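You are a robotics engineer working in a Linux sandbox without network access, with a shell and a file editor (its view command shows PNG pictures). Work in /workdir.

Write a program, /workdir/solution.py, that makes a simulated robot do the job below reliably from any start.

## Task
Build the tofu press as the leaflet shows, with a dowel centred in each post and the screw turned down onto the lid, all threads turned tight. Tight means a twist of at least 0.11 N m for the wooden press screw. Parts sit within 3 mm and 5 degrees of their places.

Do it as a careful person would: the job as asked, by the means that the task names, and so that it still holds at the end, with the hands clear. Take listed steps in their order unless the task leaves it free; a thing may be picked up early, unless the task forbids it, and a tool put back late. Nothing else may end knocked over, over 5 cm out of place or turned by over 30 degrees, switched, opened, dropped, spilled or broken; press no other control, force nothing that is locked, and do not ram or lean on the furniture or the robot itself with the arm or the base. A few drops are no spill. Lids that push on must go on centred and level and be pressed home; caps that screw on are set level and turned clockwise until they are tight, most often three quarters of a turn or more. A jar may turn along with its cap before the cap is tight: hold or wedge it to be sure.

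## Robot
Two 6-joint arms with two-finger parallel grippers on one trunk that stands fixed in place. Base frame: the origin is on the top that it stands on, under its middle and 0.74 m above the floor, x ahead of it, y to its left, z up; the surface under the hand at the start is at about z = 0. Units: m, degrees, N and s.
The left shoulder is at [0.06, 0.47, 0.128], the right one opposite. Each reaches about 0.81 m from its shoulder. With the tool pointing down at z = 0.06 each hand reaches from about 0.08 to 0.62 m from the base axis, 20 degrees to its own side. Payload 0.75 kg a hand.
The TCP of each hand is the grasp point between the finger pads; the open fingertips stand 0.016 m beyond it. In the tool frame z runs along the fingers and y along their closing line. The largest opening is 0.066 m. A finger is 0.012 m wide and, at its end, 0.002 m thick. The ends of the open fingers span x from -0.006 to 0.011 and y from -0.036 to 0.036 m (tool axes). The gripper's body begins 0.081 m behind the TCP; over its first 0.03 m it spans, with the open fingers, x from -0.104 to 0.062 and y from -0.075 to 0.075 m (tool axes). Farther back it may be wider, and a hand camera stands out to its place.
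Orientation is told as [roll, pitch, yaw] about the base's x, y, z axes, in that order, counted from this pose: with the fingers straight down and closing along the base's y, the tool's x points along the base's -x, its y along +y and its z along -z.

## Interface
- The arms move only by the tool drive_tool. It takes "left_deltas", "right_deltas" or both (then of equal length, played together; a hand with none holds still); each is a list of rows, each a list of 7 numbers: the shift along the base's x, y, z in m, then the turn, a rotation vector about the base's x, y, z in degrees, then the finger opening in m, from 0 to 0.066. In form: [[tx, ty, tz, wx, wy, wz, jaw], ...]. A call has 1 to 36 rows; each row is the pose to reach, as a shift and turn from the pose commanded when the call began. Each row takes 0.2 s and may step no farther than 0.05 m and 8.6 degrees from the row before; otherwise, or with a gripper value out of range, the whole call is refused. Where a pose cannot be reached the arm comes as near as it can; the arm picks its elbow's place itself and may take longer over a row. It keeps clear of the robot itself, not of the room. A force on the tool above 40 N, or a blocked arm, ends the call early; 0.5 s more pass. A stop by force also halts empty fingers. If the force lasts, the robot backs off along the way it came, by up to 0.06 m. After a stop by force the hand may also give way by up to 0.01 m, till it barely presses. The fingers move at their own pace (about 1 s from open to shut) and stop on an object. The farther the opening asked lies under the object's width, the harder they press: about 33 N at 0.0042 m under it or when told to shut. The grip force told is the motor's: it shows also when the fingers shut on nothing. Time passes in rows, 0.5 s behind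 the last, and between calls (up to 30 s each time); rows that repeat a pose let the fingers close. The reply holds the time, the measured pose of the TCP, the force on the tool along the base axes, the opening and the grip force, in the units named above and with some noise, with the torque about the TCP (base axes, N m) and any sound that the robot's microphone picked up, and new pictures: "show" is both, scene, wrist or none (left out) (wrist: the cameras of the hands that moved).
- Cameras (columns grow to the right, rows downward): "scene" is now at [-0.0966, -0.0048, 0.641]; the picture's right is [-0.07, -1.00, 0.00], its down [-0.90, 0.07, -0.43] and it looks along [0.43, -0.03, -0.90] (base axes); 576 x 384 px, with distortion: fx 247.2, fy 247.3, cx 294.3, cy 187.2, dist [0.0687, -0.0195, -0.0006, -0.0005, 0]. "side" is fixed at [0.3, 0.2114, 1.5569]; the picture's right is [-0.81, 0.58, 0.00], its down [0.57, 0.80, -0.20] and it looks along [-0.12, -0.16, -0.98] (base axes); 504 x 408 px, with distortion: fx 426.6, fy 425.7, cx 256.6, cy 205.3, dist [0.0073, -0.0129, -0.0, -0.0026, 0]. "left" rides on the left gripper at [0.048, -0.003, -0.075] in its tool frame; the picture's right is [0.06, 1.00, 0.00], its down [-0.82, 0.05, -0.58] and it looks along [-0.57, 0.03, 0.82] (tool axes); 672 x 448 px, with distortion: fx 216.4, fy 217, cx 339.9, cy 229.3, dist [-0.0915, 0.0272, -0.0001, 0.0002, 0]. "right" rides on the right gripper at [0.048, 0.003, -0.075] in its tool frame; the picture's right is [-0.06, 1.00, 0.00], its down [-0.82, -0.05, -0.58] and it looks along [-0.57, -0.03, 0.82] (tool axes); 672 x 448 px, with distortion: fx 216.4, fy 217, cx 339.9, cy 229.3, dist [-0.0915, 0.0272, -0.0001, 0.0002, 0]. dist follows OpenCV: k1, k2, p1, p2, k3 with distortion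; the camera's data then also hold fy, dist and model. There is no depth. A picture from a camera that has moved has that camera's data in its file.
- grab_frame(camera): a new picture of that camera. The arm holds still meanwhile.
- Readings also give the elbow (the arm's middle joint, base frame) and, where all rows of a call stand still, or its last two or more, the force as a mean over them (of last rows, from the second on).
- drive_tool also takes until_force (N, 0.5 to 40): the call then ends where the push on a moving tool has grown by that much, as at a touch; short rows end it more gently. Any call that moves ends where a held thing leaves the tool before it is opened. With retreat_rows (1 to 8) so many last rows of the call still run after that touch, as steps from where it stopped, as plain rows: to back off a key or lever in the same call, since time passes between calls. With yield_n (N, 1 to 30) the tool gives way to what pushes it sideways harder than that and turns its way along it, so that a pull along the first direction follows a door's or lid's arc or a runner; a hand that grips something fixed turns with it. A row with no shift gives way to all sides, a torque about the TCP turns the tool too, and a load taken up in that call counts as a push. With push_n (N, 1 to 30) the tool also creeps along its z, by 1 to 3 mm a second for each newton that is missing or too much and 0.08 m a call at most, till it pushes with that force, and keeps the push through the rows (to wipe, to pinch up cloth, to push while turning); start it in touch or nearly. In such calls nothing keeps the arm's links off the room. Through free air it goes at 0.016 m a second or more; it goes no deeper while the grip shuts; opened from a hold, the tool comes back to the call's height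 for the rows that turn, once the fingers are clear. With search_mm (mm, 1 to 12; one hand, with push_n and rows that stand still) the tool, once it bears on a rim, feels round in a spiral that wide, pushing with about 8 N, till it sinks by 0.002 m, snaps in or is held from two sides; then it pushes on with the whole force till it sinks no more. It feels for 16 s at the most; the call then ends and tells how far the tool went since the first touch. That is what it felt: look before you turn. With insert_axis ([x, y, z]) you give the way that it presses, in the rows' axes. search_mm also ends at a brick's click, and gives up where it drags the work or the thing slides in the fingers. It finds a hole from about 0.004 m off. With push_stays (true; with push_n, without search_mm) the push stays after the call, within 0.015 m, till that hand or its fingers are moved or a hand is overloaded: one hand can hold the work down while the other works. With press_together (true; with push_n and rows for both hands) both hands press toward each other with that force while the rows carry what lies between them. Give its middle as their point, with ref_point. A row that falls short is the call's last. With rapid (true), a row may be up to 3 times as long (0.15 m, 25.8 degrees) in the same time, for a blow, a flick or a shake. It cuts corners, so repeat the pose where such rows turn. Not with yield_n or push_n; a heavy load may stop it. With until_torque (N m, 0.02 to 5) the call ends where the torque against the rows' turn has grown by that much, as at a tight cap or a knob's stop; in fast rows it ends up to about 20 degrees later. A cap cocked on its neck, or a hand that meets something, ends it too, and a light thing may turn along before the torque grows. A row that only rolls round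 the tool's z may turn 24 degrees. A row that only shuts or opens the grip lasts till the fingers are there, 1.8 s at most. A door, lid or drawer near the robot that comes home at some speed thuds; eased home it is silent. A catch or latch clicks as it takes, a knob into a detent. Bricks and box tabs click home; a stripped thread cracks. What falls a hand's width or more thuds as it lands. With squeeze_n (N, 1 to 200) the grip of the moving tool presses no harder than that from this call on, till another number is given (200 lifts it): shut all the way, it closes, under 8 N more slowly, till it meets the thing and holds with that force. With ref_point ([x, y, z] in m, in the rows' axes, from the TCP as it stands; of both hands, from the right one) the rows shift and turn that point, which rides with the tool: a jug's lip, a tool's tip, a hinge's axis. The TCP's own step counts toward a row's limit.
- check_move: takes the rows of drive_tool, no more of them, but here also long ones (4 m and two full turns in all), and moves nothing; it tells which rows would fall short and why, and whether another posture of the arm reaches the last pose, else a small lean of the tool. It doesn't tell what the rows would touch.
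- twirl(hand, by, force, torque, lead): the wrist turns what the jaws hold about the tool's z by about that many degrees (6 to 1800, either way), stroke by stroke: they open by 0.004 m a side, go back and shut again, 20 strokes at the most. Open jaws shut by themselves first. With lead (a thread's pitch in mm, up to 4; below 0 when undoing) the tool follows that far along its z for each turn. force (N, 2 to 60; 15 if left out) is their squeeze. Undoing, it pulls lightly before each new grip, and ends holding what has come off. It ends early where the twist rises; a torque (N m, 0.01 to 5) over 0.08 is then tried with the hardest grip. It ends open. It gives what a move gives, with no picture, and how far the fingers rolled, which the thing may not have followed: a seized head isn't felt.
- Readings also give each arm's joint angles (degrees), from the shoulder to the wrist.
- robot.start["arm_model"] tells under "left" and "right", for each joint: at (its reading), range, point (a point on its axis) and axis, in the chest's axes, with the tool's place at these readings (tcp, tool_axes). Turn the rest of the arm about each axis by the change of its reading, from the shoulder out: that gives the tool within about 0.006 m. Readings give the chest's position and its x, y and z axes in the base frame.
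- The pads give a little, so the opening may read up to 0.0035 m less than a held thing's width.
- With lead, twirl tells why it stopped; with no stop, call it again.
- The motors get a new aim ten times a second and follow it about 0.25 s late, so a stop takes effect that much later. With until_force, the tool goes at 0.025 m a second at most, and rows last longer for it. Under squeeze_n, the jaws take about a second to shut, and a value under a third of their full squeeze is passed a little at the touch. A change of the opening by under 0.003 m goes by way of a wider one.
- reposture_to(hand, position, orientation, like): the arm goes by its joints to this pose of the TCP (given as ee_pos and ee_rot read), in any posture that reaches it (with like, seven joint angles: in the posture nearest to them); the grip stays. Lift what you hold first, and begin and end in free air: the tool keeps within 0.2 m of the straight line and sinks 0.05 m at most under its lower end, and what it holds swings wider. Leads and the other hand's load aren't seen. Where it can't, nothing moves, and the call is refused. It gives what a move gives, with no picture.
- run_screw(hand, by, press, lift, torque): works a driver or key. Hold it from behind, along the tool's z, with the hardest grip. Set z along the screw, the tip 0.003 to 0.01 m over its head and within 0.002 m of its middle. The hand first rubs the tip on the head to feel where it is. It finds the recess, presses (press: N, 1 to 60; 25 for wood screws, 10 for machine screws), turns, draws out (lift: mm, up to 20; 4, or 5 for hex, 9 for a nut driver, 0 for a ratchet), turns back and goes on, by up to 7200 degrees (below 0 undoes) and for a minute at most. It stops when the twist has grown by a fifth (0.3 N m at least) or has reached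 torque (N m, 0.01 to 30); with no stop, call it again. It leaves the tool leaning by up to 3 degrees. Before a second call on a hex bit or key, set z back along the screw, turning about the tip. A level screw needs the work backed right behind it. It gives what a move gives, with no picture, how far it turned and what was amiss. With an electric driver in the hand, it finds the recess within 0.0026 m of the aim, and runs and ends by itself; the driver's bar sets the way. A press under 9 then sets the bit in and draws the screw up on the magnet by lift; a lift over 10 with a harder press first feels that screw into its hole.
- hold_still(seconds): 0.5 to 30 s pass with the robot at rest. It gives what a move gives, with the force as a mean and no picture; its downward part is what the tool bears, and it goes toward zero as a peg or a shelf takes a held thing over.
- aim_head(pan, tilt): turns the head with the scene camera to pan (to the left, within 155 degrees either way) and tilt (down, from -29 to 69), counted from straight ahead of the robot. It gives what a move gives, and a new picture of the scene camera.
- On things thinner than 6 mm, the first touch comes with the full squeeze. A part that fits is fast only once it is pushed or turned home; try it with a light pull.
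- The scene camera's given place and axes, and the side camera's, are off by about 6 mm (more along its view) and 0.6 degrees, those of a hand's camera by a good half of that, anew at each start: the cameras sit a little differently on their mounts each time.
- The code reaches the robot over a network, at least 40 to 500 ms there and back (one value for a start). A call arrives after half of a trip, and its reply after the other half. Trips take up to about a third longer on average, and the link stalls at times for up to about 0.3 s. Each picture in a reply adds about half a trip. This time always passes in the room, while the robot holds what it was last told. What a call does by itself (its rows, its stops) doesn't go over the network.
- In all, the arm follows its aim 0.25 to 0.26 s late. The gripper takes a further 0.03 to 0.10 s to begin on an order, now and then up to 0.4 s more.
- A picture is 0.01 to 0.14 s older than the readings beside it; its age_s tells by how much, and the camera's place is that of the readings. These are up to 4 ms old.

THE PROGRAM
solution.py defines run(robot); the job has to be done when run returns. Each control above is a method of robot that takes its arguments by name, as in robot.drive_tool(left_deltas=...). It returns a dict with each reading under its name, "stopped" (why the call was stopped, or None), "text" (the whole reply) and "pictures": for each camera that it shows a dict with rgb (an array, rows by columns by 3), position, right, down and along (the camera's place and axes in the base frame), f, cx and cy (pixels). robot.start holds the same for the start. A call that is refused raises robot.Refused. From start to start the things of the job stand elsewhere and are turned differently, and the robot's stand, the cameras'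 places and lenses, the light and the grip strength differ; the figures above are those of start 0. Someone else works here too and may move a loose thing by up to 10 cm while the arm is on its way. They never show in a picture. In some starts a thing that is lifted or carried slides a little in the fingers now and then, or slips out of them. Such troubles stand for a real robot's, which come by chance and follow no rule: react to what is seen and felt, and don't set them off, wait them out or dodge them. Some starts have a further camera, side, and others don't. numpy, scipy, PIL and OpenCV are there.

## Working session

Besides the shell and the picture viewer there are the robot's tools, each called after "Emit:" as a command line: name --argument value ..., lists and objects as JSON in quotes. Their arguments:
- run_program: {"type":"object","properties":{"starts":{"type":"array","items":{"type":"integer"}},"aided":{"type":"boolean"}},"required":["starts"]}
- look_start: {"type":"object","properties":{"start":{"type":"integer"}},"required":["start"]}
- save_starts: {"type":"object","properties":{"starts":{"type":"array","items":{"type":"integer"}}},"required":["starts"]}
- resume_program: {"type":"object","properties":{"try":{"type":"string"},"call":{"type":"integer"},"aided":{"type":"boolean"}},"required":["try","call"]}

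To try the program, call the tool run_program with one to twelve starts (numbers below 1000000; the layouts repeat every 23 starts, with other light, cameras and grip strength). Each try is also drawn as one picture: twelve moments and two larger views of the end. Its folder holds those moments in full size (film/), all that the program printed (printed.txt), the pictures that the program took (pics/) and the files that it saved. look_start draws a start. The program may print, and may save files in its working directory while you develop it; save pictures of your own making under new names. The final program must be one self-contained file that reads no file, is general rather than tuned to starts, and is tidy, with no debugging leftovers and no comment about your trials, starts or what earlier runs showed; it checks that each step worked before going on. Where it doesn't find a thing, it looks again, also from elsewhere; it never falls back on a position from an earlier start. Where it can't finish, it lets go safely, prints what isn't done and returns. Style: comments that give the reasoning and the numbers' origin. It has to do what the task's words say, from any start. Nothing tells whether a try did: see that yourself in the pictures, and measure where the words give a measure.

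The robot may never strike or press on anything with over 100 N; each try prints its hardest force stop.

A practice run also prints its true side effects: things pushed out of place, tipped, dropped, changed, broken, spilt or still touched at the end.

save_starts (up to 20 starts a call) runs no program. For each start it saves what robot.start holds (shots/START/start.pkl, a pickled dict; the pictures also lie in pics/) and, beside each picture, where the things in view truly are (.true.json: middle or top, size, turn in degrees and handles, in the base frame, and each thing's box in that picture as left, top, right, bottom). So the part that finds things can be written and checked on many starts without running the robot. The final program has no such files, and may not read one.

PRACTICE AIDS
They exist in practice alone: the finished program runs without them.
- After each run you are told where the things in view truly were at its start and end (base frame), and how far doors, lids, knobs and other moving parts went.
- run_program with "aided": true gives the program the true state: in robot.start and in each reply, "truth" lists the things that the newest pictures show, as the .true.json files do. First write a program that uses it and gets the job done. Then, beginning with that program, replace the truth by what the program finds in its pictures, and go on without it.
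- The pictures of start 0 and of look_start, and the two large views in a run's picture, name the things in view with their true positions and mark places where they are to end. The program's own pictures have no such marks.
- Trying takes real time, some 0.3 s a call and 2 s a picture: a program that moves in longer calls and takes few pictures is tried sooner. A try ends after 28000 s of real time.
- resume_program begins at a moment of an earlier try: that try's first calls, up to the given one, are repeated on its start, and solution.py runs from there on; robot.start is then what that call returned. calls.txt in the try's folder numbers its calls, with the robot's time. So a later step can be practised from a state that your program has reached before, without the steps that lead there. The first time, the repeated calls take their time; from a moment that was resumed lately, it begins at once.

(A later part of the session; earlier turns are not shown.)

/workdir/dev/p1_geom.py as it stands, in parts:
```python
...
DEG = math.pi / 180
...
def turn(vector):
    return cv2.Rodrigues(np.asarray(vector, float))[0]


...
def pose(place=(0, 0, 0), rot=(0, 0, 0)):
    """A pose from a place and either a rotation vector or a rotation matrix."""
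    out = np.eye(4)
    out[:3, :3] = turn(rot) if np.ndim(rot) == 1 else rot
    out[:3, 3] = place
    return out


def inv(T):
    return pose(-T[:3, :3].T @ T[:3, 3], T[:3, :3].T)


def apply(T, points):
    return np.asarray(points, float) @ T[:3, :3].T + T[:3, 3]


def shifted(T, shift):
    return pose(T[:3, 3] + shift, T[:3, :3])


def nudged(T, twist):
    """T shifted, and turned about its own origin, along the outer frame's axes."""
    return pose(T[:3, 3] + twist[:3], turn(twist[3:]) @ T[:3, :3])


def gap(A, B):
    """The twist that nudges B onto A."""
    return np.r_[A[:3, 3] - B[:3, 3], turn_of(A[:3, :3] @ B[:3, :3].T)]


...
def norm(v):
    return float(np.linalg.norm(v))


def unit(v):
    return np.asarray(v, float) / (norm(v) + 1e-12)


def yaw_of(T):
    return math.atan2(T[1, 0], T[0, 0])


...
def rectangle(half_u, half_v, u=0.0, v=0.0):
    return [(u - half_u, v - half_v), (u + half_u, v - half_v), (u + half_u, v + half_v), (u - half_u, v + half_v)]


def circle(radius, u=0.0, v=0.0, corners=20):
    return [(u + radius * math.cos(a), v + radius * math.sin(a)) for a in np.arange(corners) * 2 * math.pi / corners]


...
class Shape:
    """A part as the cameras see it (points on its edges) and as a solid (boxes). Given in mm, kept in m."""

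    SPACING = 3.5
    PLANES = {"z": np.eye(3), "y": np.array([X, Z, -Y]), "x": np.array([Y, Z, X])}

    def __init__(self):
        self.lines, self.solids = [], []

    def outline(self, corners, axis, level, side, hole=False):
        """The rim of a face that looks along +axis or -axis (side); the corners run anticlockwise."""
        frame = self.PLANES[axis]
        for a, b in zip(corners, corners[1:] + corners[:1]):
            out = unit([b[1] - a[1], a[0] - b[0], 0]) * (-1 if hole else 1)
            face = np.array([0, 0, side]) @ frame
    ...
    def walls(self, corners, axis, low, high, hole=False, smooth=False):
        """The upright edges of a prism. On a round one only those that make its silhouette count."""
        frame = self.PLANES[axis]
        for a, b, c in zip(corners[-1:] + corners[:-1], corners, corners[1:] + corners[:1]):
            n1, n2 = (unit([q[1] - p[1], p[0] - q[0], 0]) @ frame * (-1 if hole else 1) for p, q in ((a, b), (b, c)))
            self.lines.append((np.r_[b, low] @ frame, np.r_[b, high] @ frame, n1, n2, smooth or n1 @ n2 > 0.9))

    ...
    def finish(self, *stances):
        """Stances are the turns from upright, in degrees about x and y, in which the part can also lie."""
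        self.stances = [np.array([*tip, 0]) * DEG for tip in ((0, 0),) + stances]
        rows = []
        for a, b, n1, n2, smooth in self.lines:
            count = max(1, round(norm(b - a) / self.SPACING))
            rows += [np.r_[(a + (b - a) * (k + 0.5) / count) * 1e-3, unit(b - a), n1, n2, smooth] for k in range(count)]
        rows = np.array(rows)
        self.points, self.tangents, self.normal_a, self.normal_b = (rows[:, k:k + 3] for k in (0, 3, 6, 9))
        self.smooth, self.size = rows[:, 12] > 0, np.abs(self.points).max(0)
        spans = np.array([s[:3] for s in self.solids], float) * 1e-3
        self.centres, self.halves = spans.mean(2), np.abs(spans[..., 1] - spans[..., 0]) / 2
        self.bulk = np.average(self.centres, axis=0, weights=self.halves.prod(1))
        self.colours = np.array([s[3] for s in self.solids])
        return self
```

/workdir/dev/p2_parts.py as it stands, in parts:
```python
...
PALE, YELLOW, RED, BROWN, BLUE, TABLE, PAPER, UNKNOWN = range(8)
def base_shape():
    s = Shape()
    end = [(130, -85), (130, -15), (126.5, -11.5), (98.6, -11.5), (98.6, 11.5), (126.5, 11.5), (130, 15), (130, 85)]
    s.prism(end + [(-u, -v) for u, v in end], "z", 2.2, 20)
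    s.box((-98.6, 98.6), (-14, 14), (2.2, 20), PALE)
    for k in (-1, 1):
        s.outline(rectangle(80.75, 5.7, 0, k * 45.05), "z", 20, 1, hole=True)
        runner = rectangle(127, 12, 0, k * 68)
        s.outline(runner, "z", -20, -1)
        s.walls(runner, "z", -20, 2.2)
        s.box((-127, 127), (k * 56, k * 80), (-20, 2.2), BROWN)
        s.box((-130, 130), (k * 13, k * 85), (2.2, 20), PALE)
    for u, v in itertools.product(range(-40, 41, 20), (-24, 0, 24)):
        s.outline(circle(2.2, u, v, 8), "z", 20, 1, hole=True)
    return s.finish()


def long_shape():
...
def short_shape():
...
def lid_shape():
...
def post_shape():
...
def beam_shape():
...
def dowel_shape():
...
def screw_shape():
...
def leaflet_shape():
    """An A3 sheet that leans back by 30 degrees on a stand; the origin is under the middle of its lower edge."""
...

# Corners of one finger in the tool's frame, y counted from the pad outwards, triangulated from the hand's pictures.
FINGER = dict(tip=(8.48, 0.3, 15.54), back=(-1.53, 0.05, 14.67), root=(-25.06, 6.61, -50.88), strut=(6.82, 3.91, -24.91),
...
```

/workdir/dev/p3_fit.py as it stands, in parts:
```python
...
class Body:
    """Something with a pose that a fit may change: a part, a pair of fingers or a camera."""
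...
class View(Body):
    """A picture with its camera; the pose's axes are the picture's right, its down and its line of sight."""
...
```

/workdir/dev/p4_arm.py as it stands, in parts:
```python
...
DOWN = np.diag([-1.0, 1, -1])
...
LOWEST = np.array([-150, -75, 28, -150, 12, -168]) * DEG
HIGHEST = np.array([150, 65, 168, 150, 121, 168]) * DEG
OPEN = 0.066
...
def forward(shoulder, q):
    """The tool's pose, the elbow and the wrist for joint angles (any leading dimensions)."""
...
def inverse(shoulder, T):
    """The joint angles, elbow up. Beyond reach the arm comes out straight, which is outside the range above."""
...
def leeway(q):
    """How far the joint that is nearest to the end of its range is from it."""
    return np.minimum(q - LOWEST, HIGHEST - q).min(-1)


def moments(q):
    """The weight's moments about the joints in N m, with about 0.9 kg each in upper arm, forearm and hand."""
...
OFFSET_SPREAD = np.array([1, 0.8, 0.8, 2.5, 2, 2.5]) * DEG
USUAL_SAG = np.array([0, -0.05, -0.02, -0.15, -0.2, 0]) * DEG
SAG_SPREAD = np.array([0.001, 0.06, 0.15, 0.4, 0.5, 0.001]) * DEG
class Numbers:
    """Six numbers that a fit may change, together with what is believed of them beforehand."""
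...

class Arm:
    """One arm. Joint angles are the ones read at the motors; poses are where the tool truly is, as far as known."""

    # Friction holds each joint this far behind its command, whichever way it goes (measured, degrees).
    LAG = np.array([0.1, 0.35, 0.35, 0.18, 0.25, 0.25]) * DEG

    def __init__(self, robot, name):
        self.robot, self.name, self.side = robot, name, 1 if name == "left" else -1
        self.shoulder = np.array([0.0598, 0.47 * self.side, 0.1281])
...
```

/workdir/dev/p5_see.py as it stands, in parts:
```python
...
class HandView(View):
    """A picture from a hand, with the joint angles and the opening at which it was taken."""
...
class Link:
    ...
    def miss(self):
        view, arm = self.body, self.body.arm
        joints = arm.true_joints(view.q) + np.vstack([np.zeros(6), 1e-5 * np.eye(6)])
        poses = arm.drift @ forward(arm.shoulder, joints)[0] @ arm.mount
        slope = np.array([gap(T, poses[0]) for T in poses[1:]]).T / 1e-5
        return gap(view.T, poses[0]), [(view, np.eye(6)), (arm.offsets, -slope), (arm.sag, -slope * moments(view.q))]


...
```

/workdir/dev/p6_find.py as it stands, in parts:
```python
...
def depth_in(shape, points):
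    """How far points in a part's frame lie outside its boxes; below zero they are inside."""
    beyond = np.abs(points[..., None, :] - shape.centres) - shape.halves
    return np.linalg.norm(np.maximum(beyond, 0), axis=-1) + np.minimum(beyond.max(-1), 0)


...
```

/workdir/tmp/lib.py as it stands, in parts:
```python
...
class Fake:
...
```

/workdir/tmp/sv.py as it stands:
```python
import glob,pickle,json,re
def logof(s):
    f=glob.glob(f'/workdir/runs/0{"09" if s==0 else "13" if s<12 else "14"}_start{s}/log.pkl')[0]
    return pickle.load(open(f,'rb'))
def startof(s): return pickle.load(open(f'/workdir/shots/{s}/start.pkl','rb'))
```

```bash
cd /workdir; cat tmp/o1.txt | grep -c . ; grep -E "BAD|MISS|Error" tmp/o1.txt | cut -c1-200
python3 - <<'E'
s=open('dev/p4_arm.py').read()
a=s.index("class Arm:")
s=s[:a]+'''class Trouble(Exception):
    """Something didn't go as planned."""


def eased(count):
    """Fractions of a move for its rows: it starts and ends at half speed, so the joints don't overshoot."""
    speeds = np.ones(count + 2)
    speeds[[0, -1]], speeds[-2] = 0.4, 0.7
    return np.cumsum(speeds) / speeds.sum()


def between(A, B, fractions):
    twist = gap(B, A)
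    return np.array([nudged(A, twist * f) for f in fractions])


class Arm:
    """One arm. Joint angles are the ones read at the motors; poses are where the tool truly is, as far as known."""

    # Friction holds each joint this far behind its command, whichever way it goes (measured, degrees).
    LAG = np.array([0.1, 0.35, 0.35, 0.18, 0.25, 0.25]) * DEG
    # Weight makes a joint rest this far below its command, per N m.
    DROOP = 0.13 * DEG

    def __init__(self, robot, name):
        self.robot, self.name, self.side = robot, name, 1 if name == "left" else -1
        self.shoulder = np.array([0.0598, 0.47 * self.side, 0.1281])
        self.offsets, self.sag = Numbers(np.zeros(6), OFFSET_SPREAD), Numbers(USUAL_SAG, SAG_SPREAD)
        self.jaw, self.held, self.white = OPEN, None, np.zeros(2)
        self.read(robot.start)
        self.command = self.aim = self.q
        self.mount = inv(forward(self.shoulder, self.q)[0]) @ View(robot.start["pictures"][name]).T

    def read(self, reply):
        rot = Rotation.from_euler("xyz", reply[self.name + "_ee_rot"], degrees=True).as_matrix() @ DOWN
        self.q = inverse(self.shoulder, pose(reply[self.name + "_ee_pos"], rot))
        self.width = reply[self.name + "_gripper_width"]

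    def true_joints(self, q):
        return q + self.offsets.values + self.sag.values * moments(q)

    def tool_at(self, q):
        return forward(self.shoulder, self.true_joints(q))[0]

    @property
    def tool(self):
        return self.tool_at(self.q)

    def joints_for(self, T):
        wanted = inverse(self.shoulder, T) - self.offsets.values
        return wanted - self.sag.values * moments(wanted - self.sag.values * moments(wanted))

    def look(self):
        reply = self.robot.grab_frame(camera=self.name)
        self.read(reply)
        return HandView(self, reply["pictures"][self.name])

    def send(self, commands):
        """Drives through commanded joint angles, one row each, or more where a step is longer than a row may be."""
        rows = [self.command]
        for command in commands:
            last = rows[-1]
            step = gap(forward(self.shoulder, command)[0], forward(self.shoulder, last)[0])
            count = math.ceil(max(norm(step[:3]) / 0.044, norm(step[3:]) / (7.4 * DEG), 1))
            rows += [last + (command - last) * (k + 1) / count for k in range(count)]
        # 22 rows can't add up to half a turn, beyond which a rotation vector would flip.
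        for first in range(1, len(rows), 22):
            start, poses = forward(self.shoulder, self.command)[0], forward(self.shoulder, np.array(rows[first:first + 22]))[0]
            deltas = [[*(gap(T, start) / [1, 1, 1, DEG, DEG, DEG]).tolist(), float(self.jaw)] for T in poses]
            reply = self.robot.drive_tool(**{self.name + "_deltas": deltas})
            self.read(reply)
            self.command = rows[first + len(poses) - 1]
            if reply["stopped"] or "out of reach" in reply["text"]:
                # The robot then takes where the tool is for its command.
                self.command = self.aim = self.q
                raise Trouble(f"the {self.name} hand stopped: {reply['stopped'] or 'out of reach'}")

    def follow(self, path, pressing=False):
        """Moves along joint angles, leading each joint by as much as its weight and friction hold it back.

        While pressing, the path goes on from where the last one aimed, not from where the work holds the hand.
        """
        before, commands = self.aim if pressing else self.q, []
        lead = self.command - before + self.DROOP * moments(before)
        for q, load in zip(path, moments(path)):
            band = self.LAG + [0, 0.045 * DEG, 0, 0, 0, 0] * np.abs(load)
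            way, most = np.sign(q - before) * (np.abs(q - before) > 0.03 * DEG), 1.3 * band + 0.25 * DEG
            # A joint that is already pulled harder keeps its lead, so that repeated tries add up.
            lead = np.where(way == 0, np.clip(lead, -most, most), way * np.clip(way * lead, 0.85 * band, most))
            before = np.where(way == 0, before, q)
            commands.append(q - self.DROOP * load + lead)
        self.aim = path[-1]
        self.send(commands)

    def path_to(self, T, pace=0.012, start=None):
        """Joint angles along a straight line, `pace` metres (and a degree for each 3 mm of that) apart."""
        start = self.tool if start is None else start
        twist = gap(T, start)
        count = int(max(norm(twist[:3]), norm(twist[3:]) * 0.17) / pace)
        return self.joints_for(between(start, T, eased(count) if count else [1.0]))

    def line(self, T, pace=0.012, pressing=False):
        path = self.path_to(T, pace, self.tool_at(self.aim) if pressing else None)
        if leeway(path).min() < -4 * DEG or np.abs(np.diff(np.vstack([self.q, path]), axis=0)).max() > 25 * DEG:
            raise Trouble(f"the {self.name} arm can't go straight to where it should")
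        self.follow(path, pressing)

    def swing(self, corners):
        """Goes by the joints through a few postures."""
        path, last = [], self.q
        for q in corners:
            poses = self.tool_at(np.linspace(last, q, 8))
            steps = np.array([gap(B, A) for A, B in zip(poses, poses[1:])])
            count = np.maximum(np.linalg.norm(steps[:, :3], axis=1) / 0.034, np.linalg.norm(steps[:, 3:], axis=1) / (6 * DEG))
            path += list(last + (q - last) * eased(math.ceil(count.sum()))[:, None])
            last = q
        self.follow(np.array(path))

    def relax(self):
        """Takes the load off the joints, so that the hand doesn't jump when it lets go."""
        self.aim = self.q
        self.send([self.q - self.DROOP * moments(self.q)])

    def grip(self, opening):
        self.jaw = min(opening, OPEN)
        self.send([self.command] * 2)

    def resync(self):
        """Rows count from the commanded pose, which no reading tells; going to the pose just read makes it known."""
        T = forward(self.shoulder, self.q)[0]
        angles = Rotation.from_matrix(T[:3, :3] @ DOWN).as_euler("xyz", degrees=True)
        self.command = self.aim = self.q
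        try:
            self.read(self.robot.reposture_to(hand=self.name, position=T[:3, 3].tolist(), orientation=angles.tolist()))
        except self.robot.Refused:
            self.command = self.q - self.DROOP * moments(self.q)
'''
open('dev/p4_arm.py','w').write(s)
s=open('dev/p5_see.py').read()
s=s.replace("poses = arm.drift @ forward","poses = forward")
open('dev/p5_see.py','w').write(s)
s=open('dev/p1_geom.py').read()
s=s.replace('''        self.bulk = ''','''        # Points on the edges and faces that stand for the part when it is carried past other things.
        faces = [centre + half * spot for centre, half in zip(self.centres, self.halves)
                 for spot in itertools.product(*(np.linspace(-1, 1, 2 + int(h / 0.008)) for h in np.minimum(half, 0.15)))
                 if np.abs(spot).max() == 1]
        skin = np.vstack([self.points, faces])
        self.skin = skin[np.unique(np.rint(skin / 0.009), axis=0, return_index=True)[1]]
        self.low, self.high = (self.centres - self.halves).min(0), (self.centres + self.halves).max(0)
        self.bulk = ''').replace('''    SPACING = 3.5
''','''    SPACING = 3.5
    # How far a round part stands out from its boxes, in m.
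    ROUND = 0.0
''')
open('dev/p1_geom.py','w').write(s)
s=open('dev/p2_parts.py').read()
s=s.replace('''    s = Shape()
    s.walls(circle(6)''','''    s = Shape()
    s.ROUND = 0.002
    s.walls(circle(6)''').replace('''    s = Shape()
    angles =''','''    s = Shape()
    s.ROUND = 0.007
    angles =''')
s=s.replace('''# Corners of one finger''','''def block_shape(*boxes):
    """Something that is only kept clear of, not looked for."""
    s = Shape()
    s.outline(rectangle(1, 1), "z", 0, 1)
    for box in boxes:
        s.box(*box, BLUE)
    return s.finish()


def rack_board_shape():
    """The left board with its four racks; the origin is on its top, and x points to the robot's right."""
    return block_shape(((-150, 150), (-130, 130), (-10, 0)),
                       *(((-103, -22), (y - 12, y + 12), (0, 14)) for y in (-90, -30, 30, 90)))


def cradle_board_shape():
    """The right board with two ribs, four cradles, a round socket and two square ones."""
    return block_shape(((-150, 150), (-130, 130), (-10, 0)), ((-104, -66), (66, 104), (0, 26)),
                       *(((x - 4, x + 4), (-122, -78), (0, 13)) for x in (-70, 70)),
                       *(((x - 13, x + 13), (y - 4, y + 4), (0, 17)) for x in (-100, -30) for y in (-37, 8)),
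                       *(((x - 21, x + 21), (60, 114), (0, 14)) for x in (38, 118)))


def room_shape():
    """In the robot's frame: the wall on its left, its trunk with the trunk's foot, and the arms' feet."""
    return block_shape(((-400, 900), (610, 700), (0, 900)), ((-150, 25), (-25, 25), (0, 900)), ((-50, 50), (-50, 50), (0, 70)),
                       *(((-100, 160), (y - 100, y + 100), (0, 15)) for y in (-470, 470)),
                       *(((-100, 125), (y - 70, y + 70), (0, 130)) for y in (-470, 470)))


# Corners of one finger''')
open('dev/p2_parts.py','w').write(s)
E
cat > dev/p7_plan.py <<'E'


# ---------------------------------------------------------------- planning

# Balls that cover the gripper in the tool's frame (x, y, z, radius in mm): the rail, the bracket opposite the camera,
# the camera and the motors. They follow the spans that are given for it and its looks in the pictures.
HAND = np.array([(0, 52, -94, 24), (0, -52, -94, 24), (0, 22, -94, 28), (0, -22, -94, 28), (-48, 0, -106, 24),
                 (-82, 0, -104, 25), (48, 0, -78, 15), (38, 0, -102, 24), (0, 0, -135, 38), (0, 0, -180, 38)]) * 1e-3
FINGER_BALLS = np.array([(3.5, 1.5, 11.5, 4.5), (3, 3.5, 3, 6.5), (2, 6, -9, 10), (0, 11, -27, 15), (-3, 13, -52, 21),
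                         (5, 28, -52, 16)]) * 1e-3
TIPS = np.array([0.0035, 0, 0.015])
BACK_OFF = 0.06


def balls(arm, q, opening):
    """The balls' middles and radii for postures; the fingers' come first."""
    T, elbow, wrist = forward(arm.shoulder, arm.true_joints(q))
    own = np.vstack([(FINGER_BALLS + [0, opening / 2, 0, 0]) * [1, k, 1, 1] for k in (-1, 1)] + [HAND])
    links = [wrist + f * (elbow - wrist) for f in np.linspace(0, 1, 7)] + [elbow + f * (arm.shoulder - elbow) for f in (0.2, 0.4)]
    middles = np.concatenate([own[:, :3] @ np.swapaxes(T[:, :3, :3], 1, 2) + T[:, None, :3, 3], np.stack(links, 1)], 1)
    return middles, np.r_[own[:, 3], [0.036] * 6, 0.048, 0.04, 0.04]


def distance(points, radii, bodies, most=0.04):
    """For each row of balls, the least distance to the bodies, up to `most`."""
    least = np.full(points.shape[:-1], most)
    for body in bodies:
        local, shape = apply(inv(body.T), points), body.shape
        reach = np.broadcast_to(radii + shape.ROUND, least.shape)
        near = (np.maximum(local - shape.high, shape.low - local).max(-1) < most + reach)
        if near.any():
            least[near] = np.minimum(least[near], depth_in(shape, local[near]).min(-1) - reach[near])
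    return least.min(-1)


def carried(shape, poses):
    return shape.skin @ np.swapaxes(poses[:, :3, :3], 1, 2) + poses[:, None, :3, 3]


class Grasp:
    """A way to hold a part: the tool's pose in the part's frame. Only a firm grasp will do for fitting the part."""

    def __init__(self, tips, closing, way, width, cost, firm, room):
        rot = np.c_[np.cross(closing, way), closing, way]
        self.T, self.width, self.cost, self.firm = pose(tips - rot @ TIPS, rot), width, cost, firm
        self.opening = min(width + 2 * room, OPEN)


def grasps(shape, closing, width, spots, tilts, firm=True, cost=0.0, room=9):
    """Grasps from above with the fingertips at the spots (mm), leaning by the tilts about the closing line."""
    found = []
    for (rank, spot), tilt, sign in itertools.product(enumerate(spots), tilts, (1, -1)):
        grasp = Grasp(np.array(spot) * 1e-3, sign * closing, turn(closing * tilt * DEG) @ -Z, width * 1e-3,
                      cost + 0.15 * rank + firm * abs(tilt) / 100, firm, room * 1e-3)
        if distance(apply(grasp.T, HAND[:, :3]), HAND[:, 3], [Body(np.eye(4), shape)]) > 0.005:
            found.append(grasp)
    return found


class Part(Body):
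    """A part of the press. `seat` is its pose in the base's frame once it is fitted, `grip` in the tool's while held."""

    def __init__(self, name, shape, ways):
        super().__init__(None, shape)
        self.name, self.grasps, self.seat, self.grip = name, ways, None, None


def make_parts():
    """The base and the other parts, each kind under its name."""
    leans, around = (0, -15, 15, -30, 30, -45, 45), range(-135, 136, 15)
    base, long, short, lid = base_shape(), long_shape(), short_shape(), lid_shape()
    post, beam, dowel, screw = post_shape(), beam_shape(), dowel_shape(), screw_shape()
    # The base is dragged by the strip between a groove and its side.
    strip = [(x, y, 16.5) for x in (0, -30, 30, -60, 60) for y in (-67.9, 67.9)]
    # Flat faces touch the pads only at the tips, so those go low on a side, near the edge that has to find its groove.
    low = [(0, 0, -3), (20, 0, -3), (-20, 0, -3)]
    # A post would swivel about the closing line when its foot is pushed in, unless that line runs along the push.
    kinds = {"long side": (long, 2, grasps(long, Y, 10, low, leans[:5])),
             "short side": (short, 2, grasps(short, Y, 10, low, leans[:5])),
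             "lid": (lid, 1, grasps(lid, X, 39.4, [(0, 0, 15)], leans) + grasps(lid, Y, 34.6, [(0, 0, 15)], leans)
                     + grasps(lid, X, 39.4, [(0, 0, 22)], around, False) + grasps(lid, Y, 34.6, [(0, 0, 22)], around, False)),
             "post": (post, 2, grasps(post, X, 26, [(0, 0, 42), (0, 0, 15)], leans + (-60, 60))
                      + grasps(post, X, 26, [(0, 0, 15), (0, 0, -25)], around, False)
                      + grasps(post, Y, 40, [(0, 0, 15), (0, 0, -10), (0, 0, -38)], around, False)),
             "beam": (beam, 1, grasps(beam, Y, 44, [(0, 0, -7)], leans)),
             "dowel": (dowel, 2, grasps(dowel, X, 11, [(0, y, -4) for y in (-8, 8)], leans, room=6)),
             "screw": (screw, 1, sum((grasps(screw, turn(k * 60 * DEG * Z) @ Y, 38.8, [(0, 0, 21)], leans[:3])
                                      + grasps(screw, turn(k * 60 * DEG * Z) @ Y, 38.8, [(0, 0, 27)], around, False)
                                      for k in range(3)), []))}
    parts = {name: [Part(name, shape, ways) for _ in range(count)] for name, (shape, count, ways) in kinds.items()}
    return Part("base", base, grasps(base, Y, 34.3, strip, leans[:5], room=3.5)), parts


class Planner:
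    """Knows where everything is, and finds ways for the arms between it all."""

    def __init__(self, robot):
        self.arms = [Arm(robot, "left"), Arm(robot, "right")]
        self.base, self.kinds = make_parts()
        self.parts = sum(self.kinds.values(), [])
        self.fixtures, self.boards, self.leaflet = [Body(np.eye(4), room_shape())], [], None
        self.kept_free = []
        self.chance = np.random.default_rng(0)

    def solids(self, *without):
        return [body for body in self.fixtures + [self.base] + self.parts
                if body.T is not None and body not in without and not any(arm.held is body for arm in self.arms)]

    def loose(self):
        return [part for part in self.parts if part.seat is None]

    def clearance(self, arm, q, opening, without=(), load=False):
        """For each posture, how far the arm, and its load if asked, is from the table, the things and the other arm."""
        middles, radii = balls(arm, q, opening)
        solids, other = self.solids(*without), self.arms[arm is self.arms[0]]
        # The table counts for less, since its height is known better than anything else.
        least = np.minimum(distance(middles, radii, solids), (middles[..., 2] - radii).min(1) + 0.003)
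        theirs, their_radii = balls(other, other.q[None], other.jaw)
        points = [(middles, radii)]
        if load:
            skin = carried(arm.held.shape, arm.tool_at(q) @ arm.held.grip)
            least = np.minimum.reduce([least, distance(skin, 0.0, solids), skin[..., 2].min(1)])
            points.append((skin[:, ::5], 0.01))
        for spots, sizes in points:
            apart = np.linalg.norm(spots[:, :, None] - theirs[0], axis=-1) - their_radii
            least = np.minimum(least, (apart.min(2) - sizes).min(1) - 0.01)
        return least

    def route(self, arm, goal, margin=0.02):
        """Postures to swing through to the goal, straight if possible, else by way of one or two higher ones."""
        def room(*corners):
            legs = [np.linspace(a, b, 2 + int(np.abs(b - a).max() / (2.5 * DEG))) for a, b in zip(corners, corners[1:])]
            q = np.vstack(legs)
            # Close to either end, the way needn't be wider than that end is.
            places = arm.tool_at(q)[:, :3, 3]
            wanted = np.minimum.reduce([np.full(len(q), margin)] + [
                at - 0.002 + 0.2 * np.linalg.norm(places - place, axis=1) for at, place in zip(ends, ends_at)])
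            return all((self.clearance(arm, q[k::4], arm.jaw, load=load) >= wanted[k::4]).all() for k in range(min(4, len(q))))

        load = arm.held is not None
        ends = self.clearance(arm, np.array([arm.q, goal]), arm.jaw, load=load)
        ends_at = arm.tool_at(np.array([arm.q, goal]))[:, :3, 3]
        if room(arm.q, goal):
            return [goal]
        ways = []
        for k in range(400):
            fractions = np.sort(self.chance.uniform(-0.1, 1.1, 1 + k % 2).clip(0, 1))
            corners = arm.q + fractions[:, None] * (goal - arm.q) + self.chance.normal(size=(len(fractions), 6)) * k / 15 * DEG
            # Leaning the upper arm back and opening the elbow raises the hand.
            corners += self.chance.uniform(0.1, 1) * np.array([0, -20, -12, 0, 25, 0]) * DEG * (0.5 + k / 200)
            corners = np.clip(corners, LOWEST, HIGHEST)
            ways.append((np.abs(np.diff(np.vstack([arm.q, corners, goal]), axis=0))[:, :5].sum(), list(corners) + [goal]))
        for _, corners in sorted(ways, key=lambda way: way[0]):
            if room(arm.q, *corners):
                return corners
        raise Trouble(f"the {arm.name} arm has no free way")

    def rate(self, arm, ways, poses, part, back=BACK_OFF):
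        """How well each grasp suits a part that passes through the poses, the hand coming or going at the last one.

        The rating is from 0 to 2, for room in the joints and around the hand, or -inf where it can't be done.
        """
        tools = np.array([[T @ way.T for T in poses] + [poses[-1] @ way.T @ pose(-f * back * Z) for f in (0.5, 1)]
                          for way in ways])
        q = arm.joints_for(tools)
        slack = np.where(np.abs(q - q[:, :1]).max((1, 2)) < 70 * DEG, leeway(q).min(1), -1)
        rating = np.full(len(ways), -np.inf)
        for opening in {way.opening for way in ways}:
            index = np.flatnonzero((slack > 1 * DEG) & [way.opening == opening for way in ways])
            if len(index):
                room = self.clearance(arm, q[index].reshape(-1, 6), opening, [part]).reshape(len(index), -1).min(1)
                merit = np.sqrt(np.minimum(slack[index] / (20 * DEG), 1)) + np.sqrt(np.clip(room / 0.015, 0, 1))
                rating[index] = np.where(room > 0.001, merit, -np.inf)
        return rating

    def lift_for(self, part, T):
        """The way a part comes free from where it lies: straight up, or aslant from under something."""
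        solids, skin = self.solids(part), carried(part.shape, T[None])
        at_rest = distance(skin, 0.0, solids)[0]
        lifts = [0.04 * Z] + [0.05 * turn(a * Z) @ unit([1, 0, rise]) for rise in (1, 0.4) for a in np.arange(8) * math.pi / 4]
        rooms = [distance(skin + np.linspace(0.1, 1, 6)[:, None, None] * lift, 0.0, solids) for lift in lifts]
        merits = [(room.min() > min(at_rest, 0.003) - 0.002) * min(room[-1], 0.012) + 0.002 * (k == 0) for k, room in enumerate(rooms)]
        return lifts[int(np.argmax(merits))]

    def rate_resting(self, arm, ways, part, T, lift=0.04 * Z):
        return self.rate(arm, ways, [shifted(T, lift), T], part)

    def direct(self, parts, paths):
        """The best (rating, part, arm, grasp, path) that takes one of the parts to the end of one of the paths."""
        best = (-np.inf,)
        for part, arm in itertools.product(parts, self.arms):
            ways = [way for way in part.grasps if way.firm]
            here = self.rate_resting(arm, ways, part, part.T, self.lift_for(part, part.T)) - [way.cost for way in ways]
            for path in paths if here.max() > -np.inf else ():
                rating = here + 1.5 * self.rate(arm, ways, path, part)
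                best = max(best, (rating.max(), part, arm, ways[rating.argmax()], path), key=lambda plan: plan[0])
        return best if best[0] > -np.inf else None

    def free_spots(self, part, stance):
        """Poses in which the part would rest clear of everything, on the table or wholly on a board, in random order."""
        solids, foot = self.solids(part, *self.boards) + self.kept_free, -apply(pose(rot=stance), part.shape.skin)[:, 2].min()
        for x, y, yaw in self.chance.uniform((0.08, -0.55, -math.pi), (0.6, 0.55, math.pi), (1500, 3)):
            T = pose([x, y, foot], turn(yaw * Z) @ stance)
            skin = carried(part.shape, T[None])
            if distance(skin, 0.0, solids)[0] < 0.035:
                continue
            if distance(skin, 0.0, self.boards)[0] > 0.012:
                yield T
            for board in self.boards:
                if (np.abs(apply(inv(board.T), skin[0])[:, :2]) < (0.143, 0.123)).all():
                    if distance(skin + 0.0101 * Z, 0.0, [board])[0] >= 0 and distance(skin + 0.021 * Z, 0.0, [board])[0] > 0.01:
                        yield shifted(T, 0.01 * Z)

    def stopover(self, part, paths):
        """The best (rating, part, arm, grasp, path) that sets the part down where it can be taken on from.

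        Where none is found, it is set down as it lies, somewhere with more room around it.
        """
        lift = self.lift_for(part, part.T)
        here = {arm: self.rate_resting(arm, part.grasps, part, part.T, lift) - [way.cost for way in part.grasps] for arm in self.arms}
        firm = [way for way in part.grasps if way.firm]
        there = {arm: np.max([self.rate(arm, firm, path, part) for path in paths], 0) - [way.cost for way in firm]
                 for arm in self.arms}
        up = np.eye(3)[np.abs(part.T[2, :3]).argmax()]
        up = up * np.sign(part.T[2, :3] @ up)
        lying = turn(unit(np.cross(up, Z)) * math.pi / 2) if abs(up[2]) < 1 else turn(X * math.pi * (up[2] < 0))
        for stance, onward in ((np.eye(3), True), (lying, False)):
            plans = []
            for T in itertools.islice(self.free_spots(part, stance), 250):
                for arm in self.arms:
                    index = np.flatnonzero(here[arm] > -np.inf)
                    if not len(index):
                        continue
                    rating = here[arm][index] + self.rate_resting(arm, [part.grasps[k] for k in index], part, T)
                    if rating.max() == -np.inf:
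                        continue
                    if onward:
                        then = max((there[other] + self.rate_resting(other, firm, part, T)).max() for other in self.arms)
                    else:
                        then = np.isfinite(self.rate_resting(arm, part.grasps, part, T)).sum() / 10
                    rating += then - 2 * norm(T[:3, 3] - part.T[:3, 3])
                    if then > -np.inf:
                        plans.append((rating.max(), part, arm, part.grasps[index[rating.argmax()]], [shifted(T, 0.04 * Z), T]))
                if len(plans) >= 25:
                    break
            if plans:
                return max(plans, key=lambda plan: plan[0])
        return None

    def choose_site(self):
        """Where to build. Only near (0.25, 0) do both arms reach all of the press, the right one with its fingers
        upright as the screw needs; lengthwise along x, the posts' ways in lie between the boards."""
        lanes = block_shape(((-130, 130), (-85, 85), (5, 30)), ((-168, 168), (-24, 24), (5, 160)))
        sites = sorted(itertools.product(np.arange(0.23, 0.3, 0.005), np.arange(-0.06, 0.08, 0.005), np.arange(-20, 21, 4) * DEG),
                       key=lambda site: norm(np.subtract(site, (0.25, -0.005, 0)) * (1, 1, 0.08)))
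        for x, y, yaw in sites:
            if distance(carried(lanes, pose([x, y, 0], yaw * Z)[None]), 0.0, self.fixtures)[0] > 0.008:
                return pose([x, y, 0.02], yaw * Z)
        raise Trouble("there is no room to build in")

    def base_ways(self, site):
        """Poses along which the base could slide to the site past the fixed things, shortest way first."""
        start = np.r_[self.base.T[:2, 3], yaw_of(self.base.T)]
        turn_by = (yaw_of(site) - start[2] + math.pi / 2) % math.pi - math.pi / 2
        ways = []
        for by, k in itertools.product((turn_by, turn_by - math.copysign(math.pi, turn_by)), range(40)):
            end = np.r_[site[:2, 3], start[2] + by]
            via = start + (end - start) * self.chance.uniform(0, 1, 3) + self.chance.normal(size=3) * (0.02, 0.02, 0)
            corners = [start, via if k else (start + end) / 2, end]
            lengths = [norm((b - a) * (1, 1, 0.15)) for a, b in zip(corners, corners[1:])]
            steps = np.vstack([np.linspace(a, b, 2 + int(n / 0.01))[1:] for a, b, n in zip(corners, corners[1:], lengths)])
            ways.append((sum(lengths), np.array([pose([x, y, 0.02], yaw * Z) for x, y, yaw in np.vstack([start, steps])])))
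        for _, poses in sorted(ways, key=lambda way: way[0]):
            if not self.in_the_way(poses, self.fixtures, 0.008):
                yield poses

    def in_the_way(self, poses, bodies, margin):
        """The bodies that the sliding base would come near, or nearer than it is."""
        skin = carried(self.base.shape, poses)
        skin = skin[:, (np.abs(self.base.shape.skin[:, :2]) > (0.12, 0.075)).any(1)]
        rooms = [(body, distance(skin, 0.0, [body])) for body in bodies]
        return [body for body, room in rooms if room.min() < min(margin, room[0] - 0.001)]

    def drag_plan(self, poses):
        """The (arm, grasp, poses) that take the base farthest along a way in one hold."""
        best = (0,)
        for arm, way in itertools.product(self.arms, self.base.grasps):
            start = self.rate_resting(arm, [way], self.base, poses[0], 0 * Z)[0]
            if start == -np.inf:
                continue
            q = arm.joints_for(poses @ way.T)
            good = (leeway(q) > 3 * DEG) & (self.clearance(arm, q, way.opening, [self.base]) > 0.008)
            good[1:] &= np.abs(np.diff(q, axis=0)).max(1) < 20 * DEG
            count = int(np.argmin(np.r_[good, False]))
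            if count > 1:
                end = self.rate_resting(arm, [way], self.base, poses[count - 1], 0 * Z)[0]
                best = max(best, (10 * count / len(poses) + start + end - way.cost, arm, way, poses[:count]), key=lambda plan: plan[0])
        return best[1:] or None
E
cat > tmp/x1.py <<'E'
exec(open('/workdir/tmp/lib.py').read())
NM={'long mould side':'long side','short mould side':'short side','mould lid':'lid','press post':'post','press beam':'beam','beam dowel':'dowel','wooden press screw':'screw'}
def world(s):
    P=Planner(Fake(startof(s))); C=pickle.load(open('/workdir/tmp/cal.pkl','rb'))[s]; D=pickle.load(open(f'/workdir/tmp/det{s}.pkl','rb'))
    for a in P.arms: a.mount,a.white,a.offsets.values,a.sag.values=C['arms'][a.name]; a.q=a.joints_for(pose([0.33,0.44*a.side,0.32],DOWN))
    P.base.T=C['base']
    for n,T in D['parts'][1:]:
        if 'dowel' in n: y=T[:3,1]; x=unit(np.cross(y,Z)); T=pose(T[:3,3],np.c_[x,y,np.cross(x,y)])
        next(p for p in P.kinds[NM[n]] if p.T is None).T=T
    for T in D['boards']:
        if T[1,0]>0: T=T@pose(rot=Z*math.pi)
        P.boards.append(Body(T,rack_board_shape() if T[1,3]>0 else cradle_board_shape()))
    P.leaflet=Body(D['leaf'],leaflet_shape()); P.fixtures+=P.boards+[P.leaflet]
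    return P
if __name__=='__main__':
  for s in map(int,sys.argv[1:]):
    t=time.time(); P=world(s); t1=time.time(); S=P.choose_site(); print(s,'site',S[:2,3]*1e3,round(yaw_of(S)/DEG),'from',(P.base.T[:2,3]*1e3).round(),round(yaw_of(P.base.T)/DEG),end=' ')
    ways=list(itertools.islice(P.base_ways(S),8))
    if not ways: print('NO WAY'); continue
    bl=[P.in_the_way(w,P.loose(),0.012) for w in ways]; k=int(np.argmin([len(b) for b in bl])); w=ways[k]; print(len(ways),k,[b.name for b in bl[k]],end=' ')
    for b in bl[k]: b.T=None
    for i in range(4):
        d=P.drag_plan(w)
        if d is None: print('NO DRAG',end=''); break
        print(d[0].name,len(d[2]),'/',len(w),round(d[1].cost,2),end='; '); w=w[len(d[2])-1:]; P.base.T=w[0]
        if len(w)==1: break
    print(round(t1-t,1),round(time.time()-t1,1))
E
python3 tmp/x1.py $(seq 0 22)
```

```text
7
1 leaf [ 1. -1.] 0  16.2 beam 0.78 BAD[e9 tilt 179/0 dy -0] lid 0.88 long 0.81  0.81 short 0.85  0.79 post 0.82  0.83 screw 0.91 dowel 0.87  0.86   35.7
0 site [250.  -5.] 0 from [366. -27.] 7 8 0 [] right 13 / 13 0.0; 0.5 2.1
1 site [250.  -5.] 0 from [357.  11.] 119 8 0 [] left 21 / 21 0.15; 0.6 2.5
2 site [250.  -5.] 0 from [389.  20.] 79 8 0 ['beam'] left 27 / 27 0.15; 0.7 2.5
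3 site [250.  -5.] 0 from [201. -30.] 5 8 0 [] right 7 / 7 0.0; 0.6 2.7
4 site [250.  -5.] 0 from [320.  51.] 23 8 0 [] right 13 / 13 0.0; 0.7 3.2
5 site [250.  -5.] 0 from [360.  36.] 87 8 0 ['post', 'beam'] left 27 / 27 0.15; 0.5 2.3
6 site [250.  -5.] 0 from [410.  26.] 85 8 0 ['lid'] left 29 / 29 0.15; 0.4 1.8
7 site [250.  -5.] 0 from [340.  48.] 159 8 0 [] left 13 / 13 0.0; 0.5 3.0
8 site [250.  -5.] 0 from [357.  89.] 170 8 0 [] left 17 / 17 0.0; 0.5 2.1
9 site [250.  -5.] 0 from [255.  16.] 81 8 0 [] right 23 / 23 0.0; 0.4 2.8
10 site [250.  -5.] 0 from [287.  34.] 12 8 0 [] right 9 / 9 0.0; 0.7 3.6
11 site [250.  -5.] 0 from [383.   1.] 90 8 0 ['lid', 'beam'] left 30 / 30 0.15; 0.7 2.9
12 site [250.  -5.] 0 from [226.  58.] 104 8 0 ['lid'] left 23 / 23 0.0; 0.8 2.3
13 site [250.  -5.] 0 from [312.  34.] 149 8 0 [] left 13 / 13 0.0; 0.4 1.7
14 site [250.  -5.] 0 from [198.  80.] 84 8 0 ['lid', 'post', 'beam'] left 27 / 27 0.15; 0.4 2.2
15 site [250.  -5.] 0 from [401.  47.] 99 8 0 [] left 29 / 29 0.15; 0.4 1.7
16 site [250.  -5.] 0 from [283.  29.] 116 8 0 [] left 19 / 19 0.0; 0.4 1.8
17 site [250.  -5.] 0 from [223.  69.] 147 8 0 [] left 13 / 13 0.0; 0.4 2.1
18 site [250.  -5.] 0 from [306.  45.] 99 8 6 [] left 25 / 25 0.0; 0.4 2.1
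19 site [250.  -5.] 0 from [329.  38.] 7 8 0 ['beam'] right 11 / 11 0.0; 0.4 2.0
20 site [250.  -5.] 0 from [401.  -8.] 103 8 0 ['screw'] right 27 / 27 0.15; 0.5 2.2
21 site [250.  -5.] 0 from [214. -37.] 0 8 0 [] right 7 / 7 0.0; 0.4 2.3
22 site [250.  10.] 8 from [306.  84.] 97 8 0 [] left 28 / 28 0.15; 0.4 5.2
```

```bash
cd /workdir; wc -l dev/*.py; cat build.sh; grep -c . tmp/o1.txt; grep BAD tmp/o1.txt | head -20; ps aux | grep python | head
```

```text
    1 dev/flag.py
   53 dev/k0.py
   29 dev/k1.py
  149 dev/p1_geom.py
  172 dev/p2_parts.py
  215 dev/p3_fit.py
  219 dev/p4_arm.py
  134 dev/p5_see.py
  257 dev/p6_find.py
  298 dev/p7_plan.py
   89 dev/shapes_par.py
   29 dev/x0.py
   53 dev/x1.py
   14 dev/x2.py
   16 dev/x3.py
   36 dev/x4.py
   36 dev/x5.py
   27 dev/x6.py
   14 dev/x7.py
 1841 total
#!/bin/bash
cd /workdir/dev && cat "$@" > ../solution.py && python3 -m py_compile ../solution.py
9
1 leaf [ 1. -1.] 0  16.2 beam 0.78 BAD[e9 tilt 179/0 dy -0] lid 0.88 long 0.81  0.81 short 0.85  0.79 post 0.82  0.83 screw 0.91 dowel 0.87  0.86   35.7
agent     3820  0.0  0.0   4320  2672 ?        S    20:14   0:00 grep python
```

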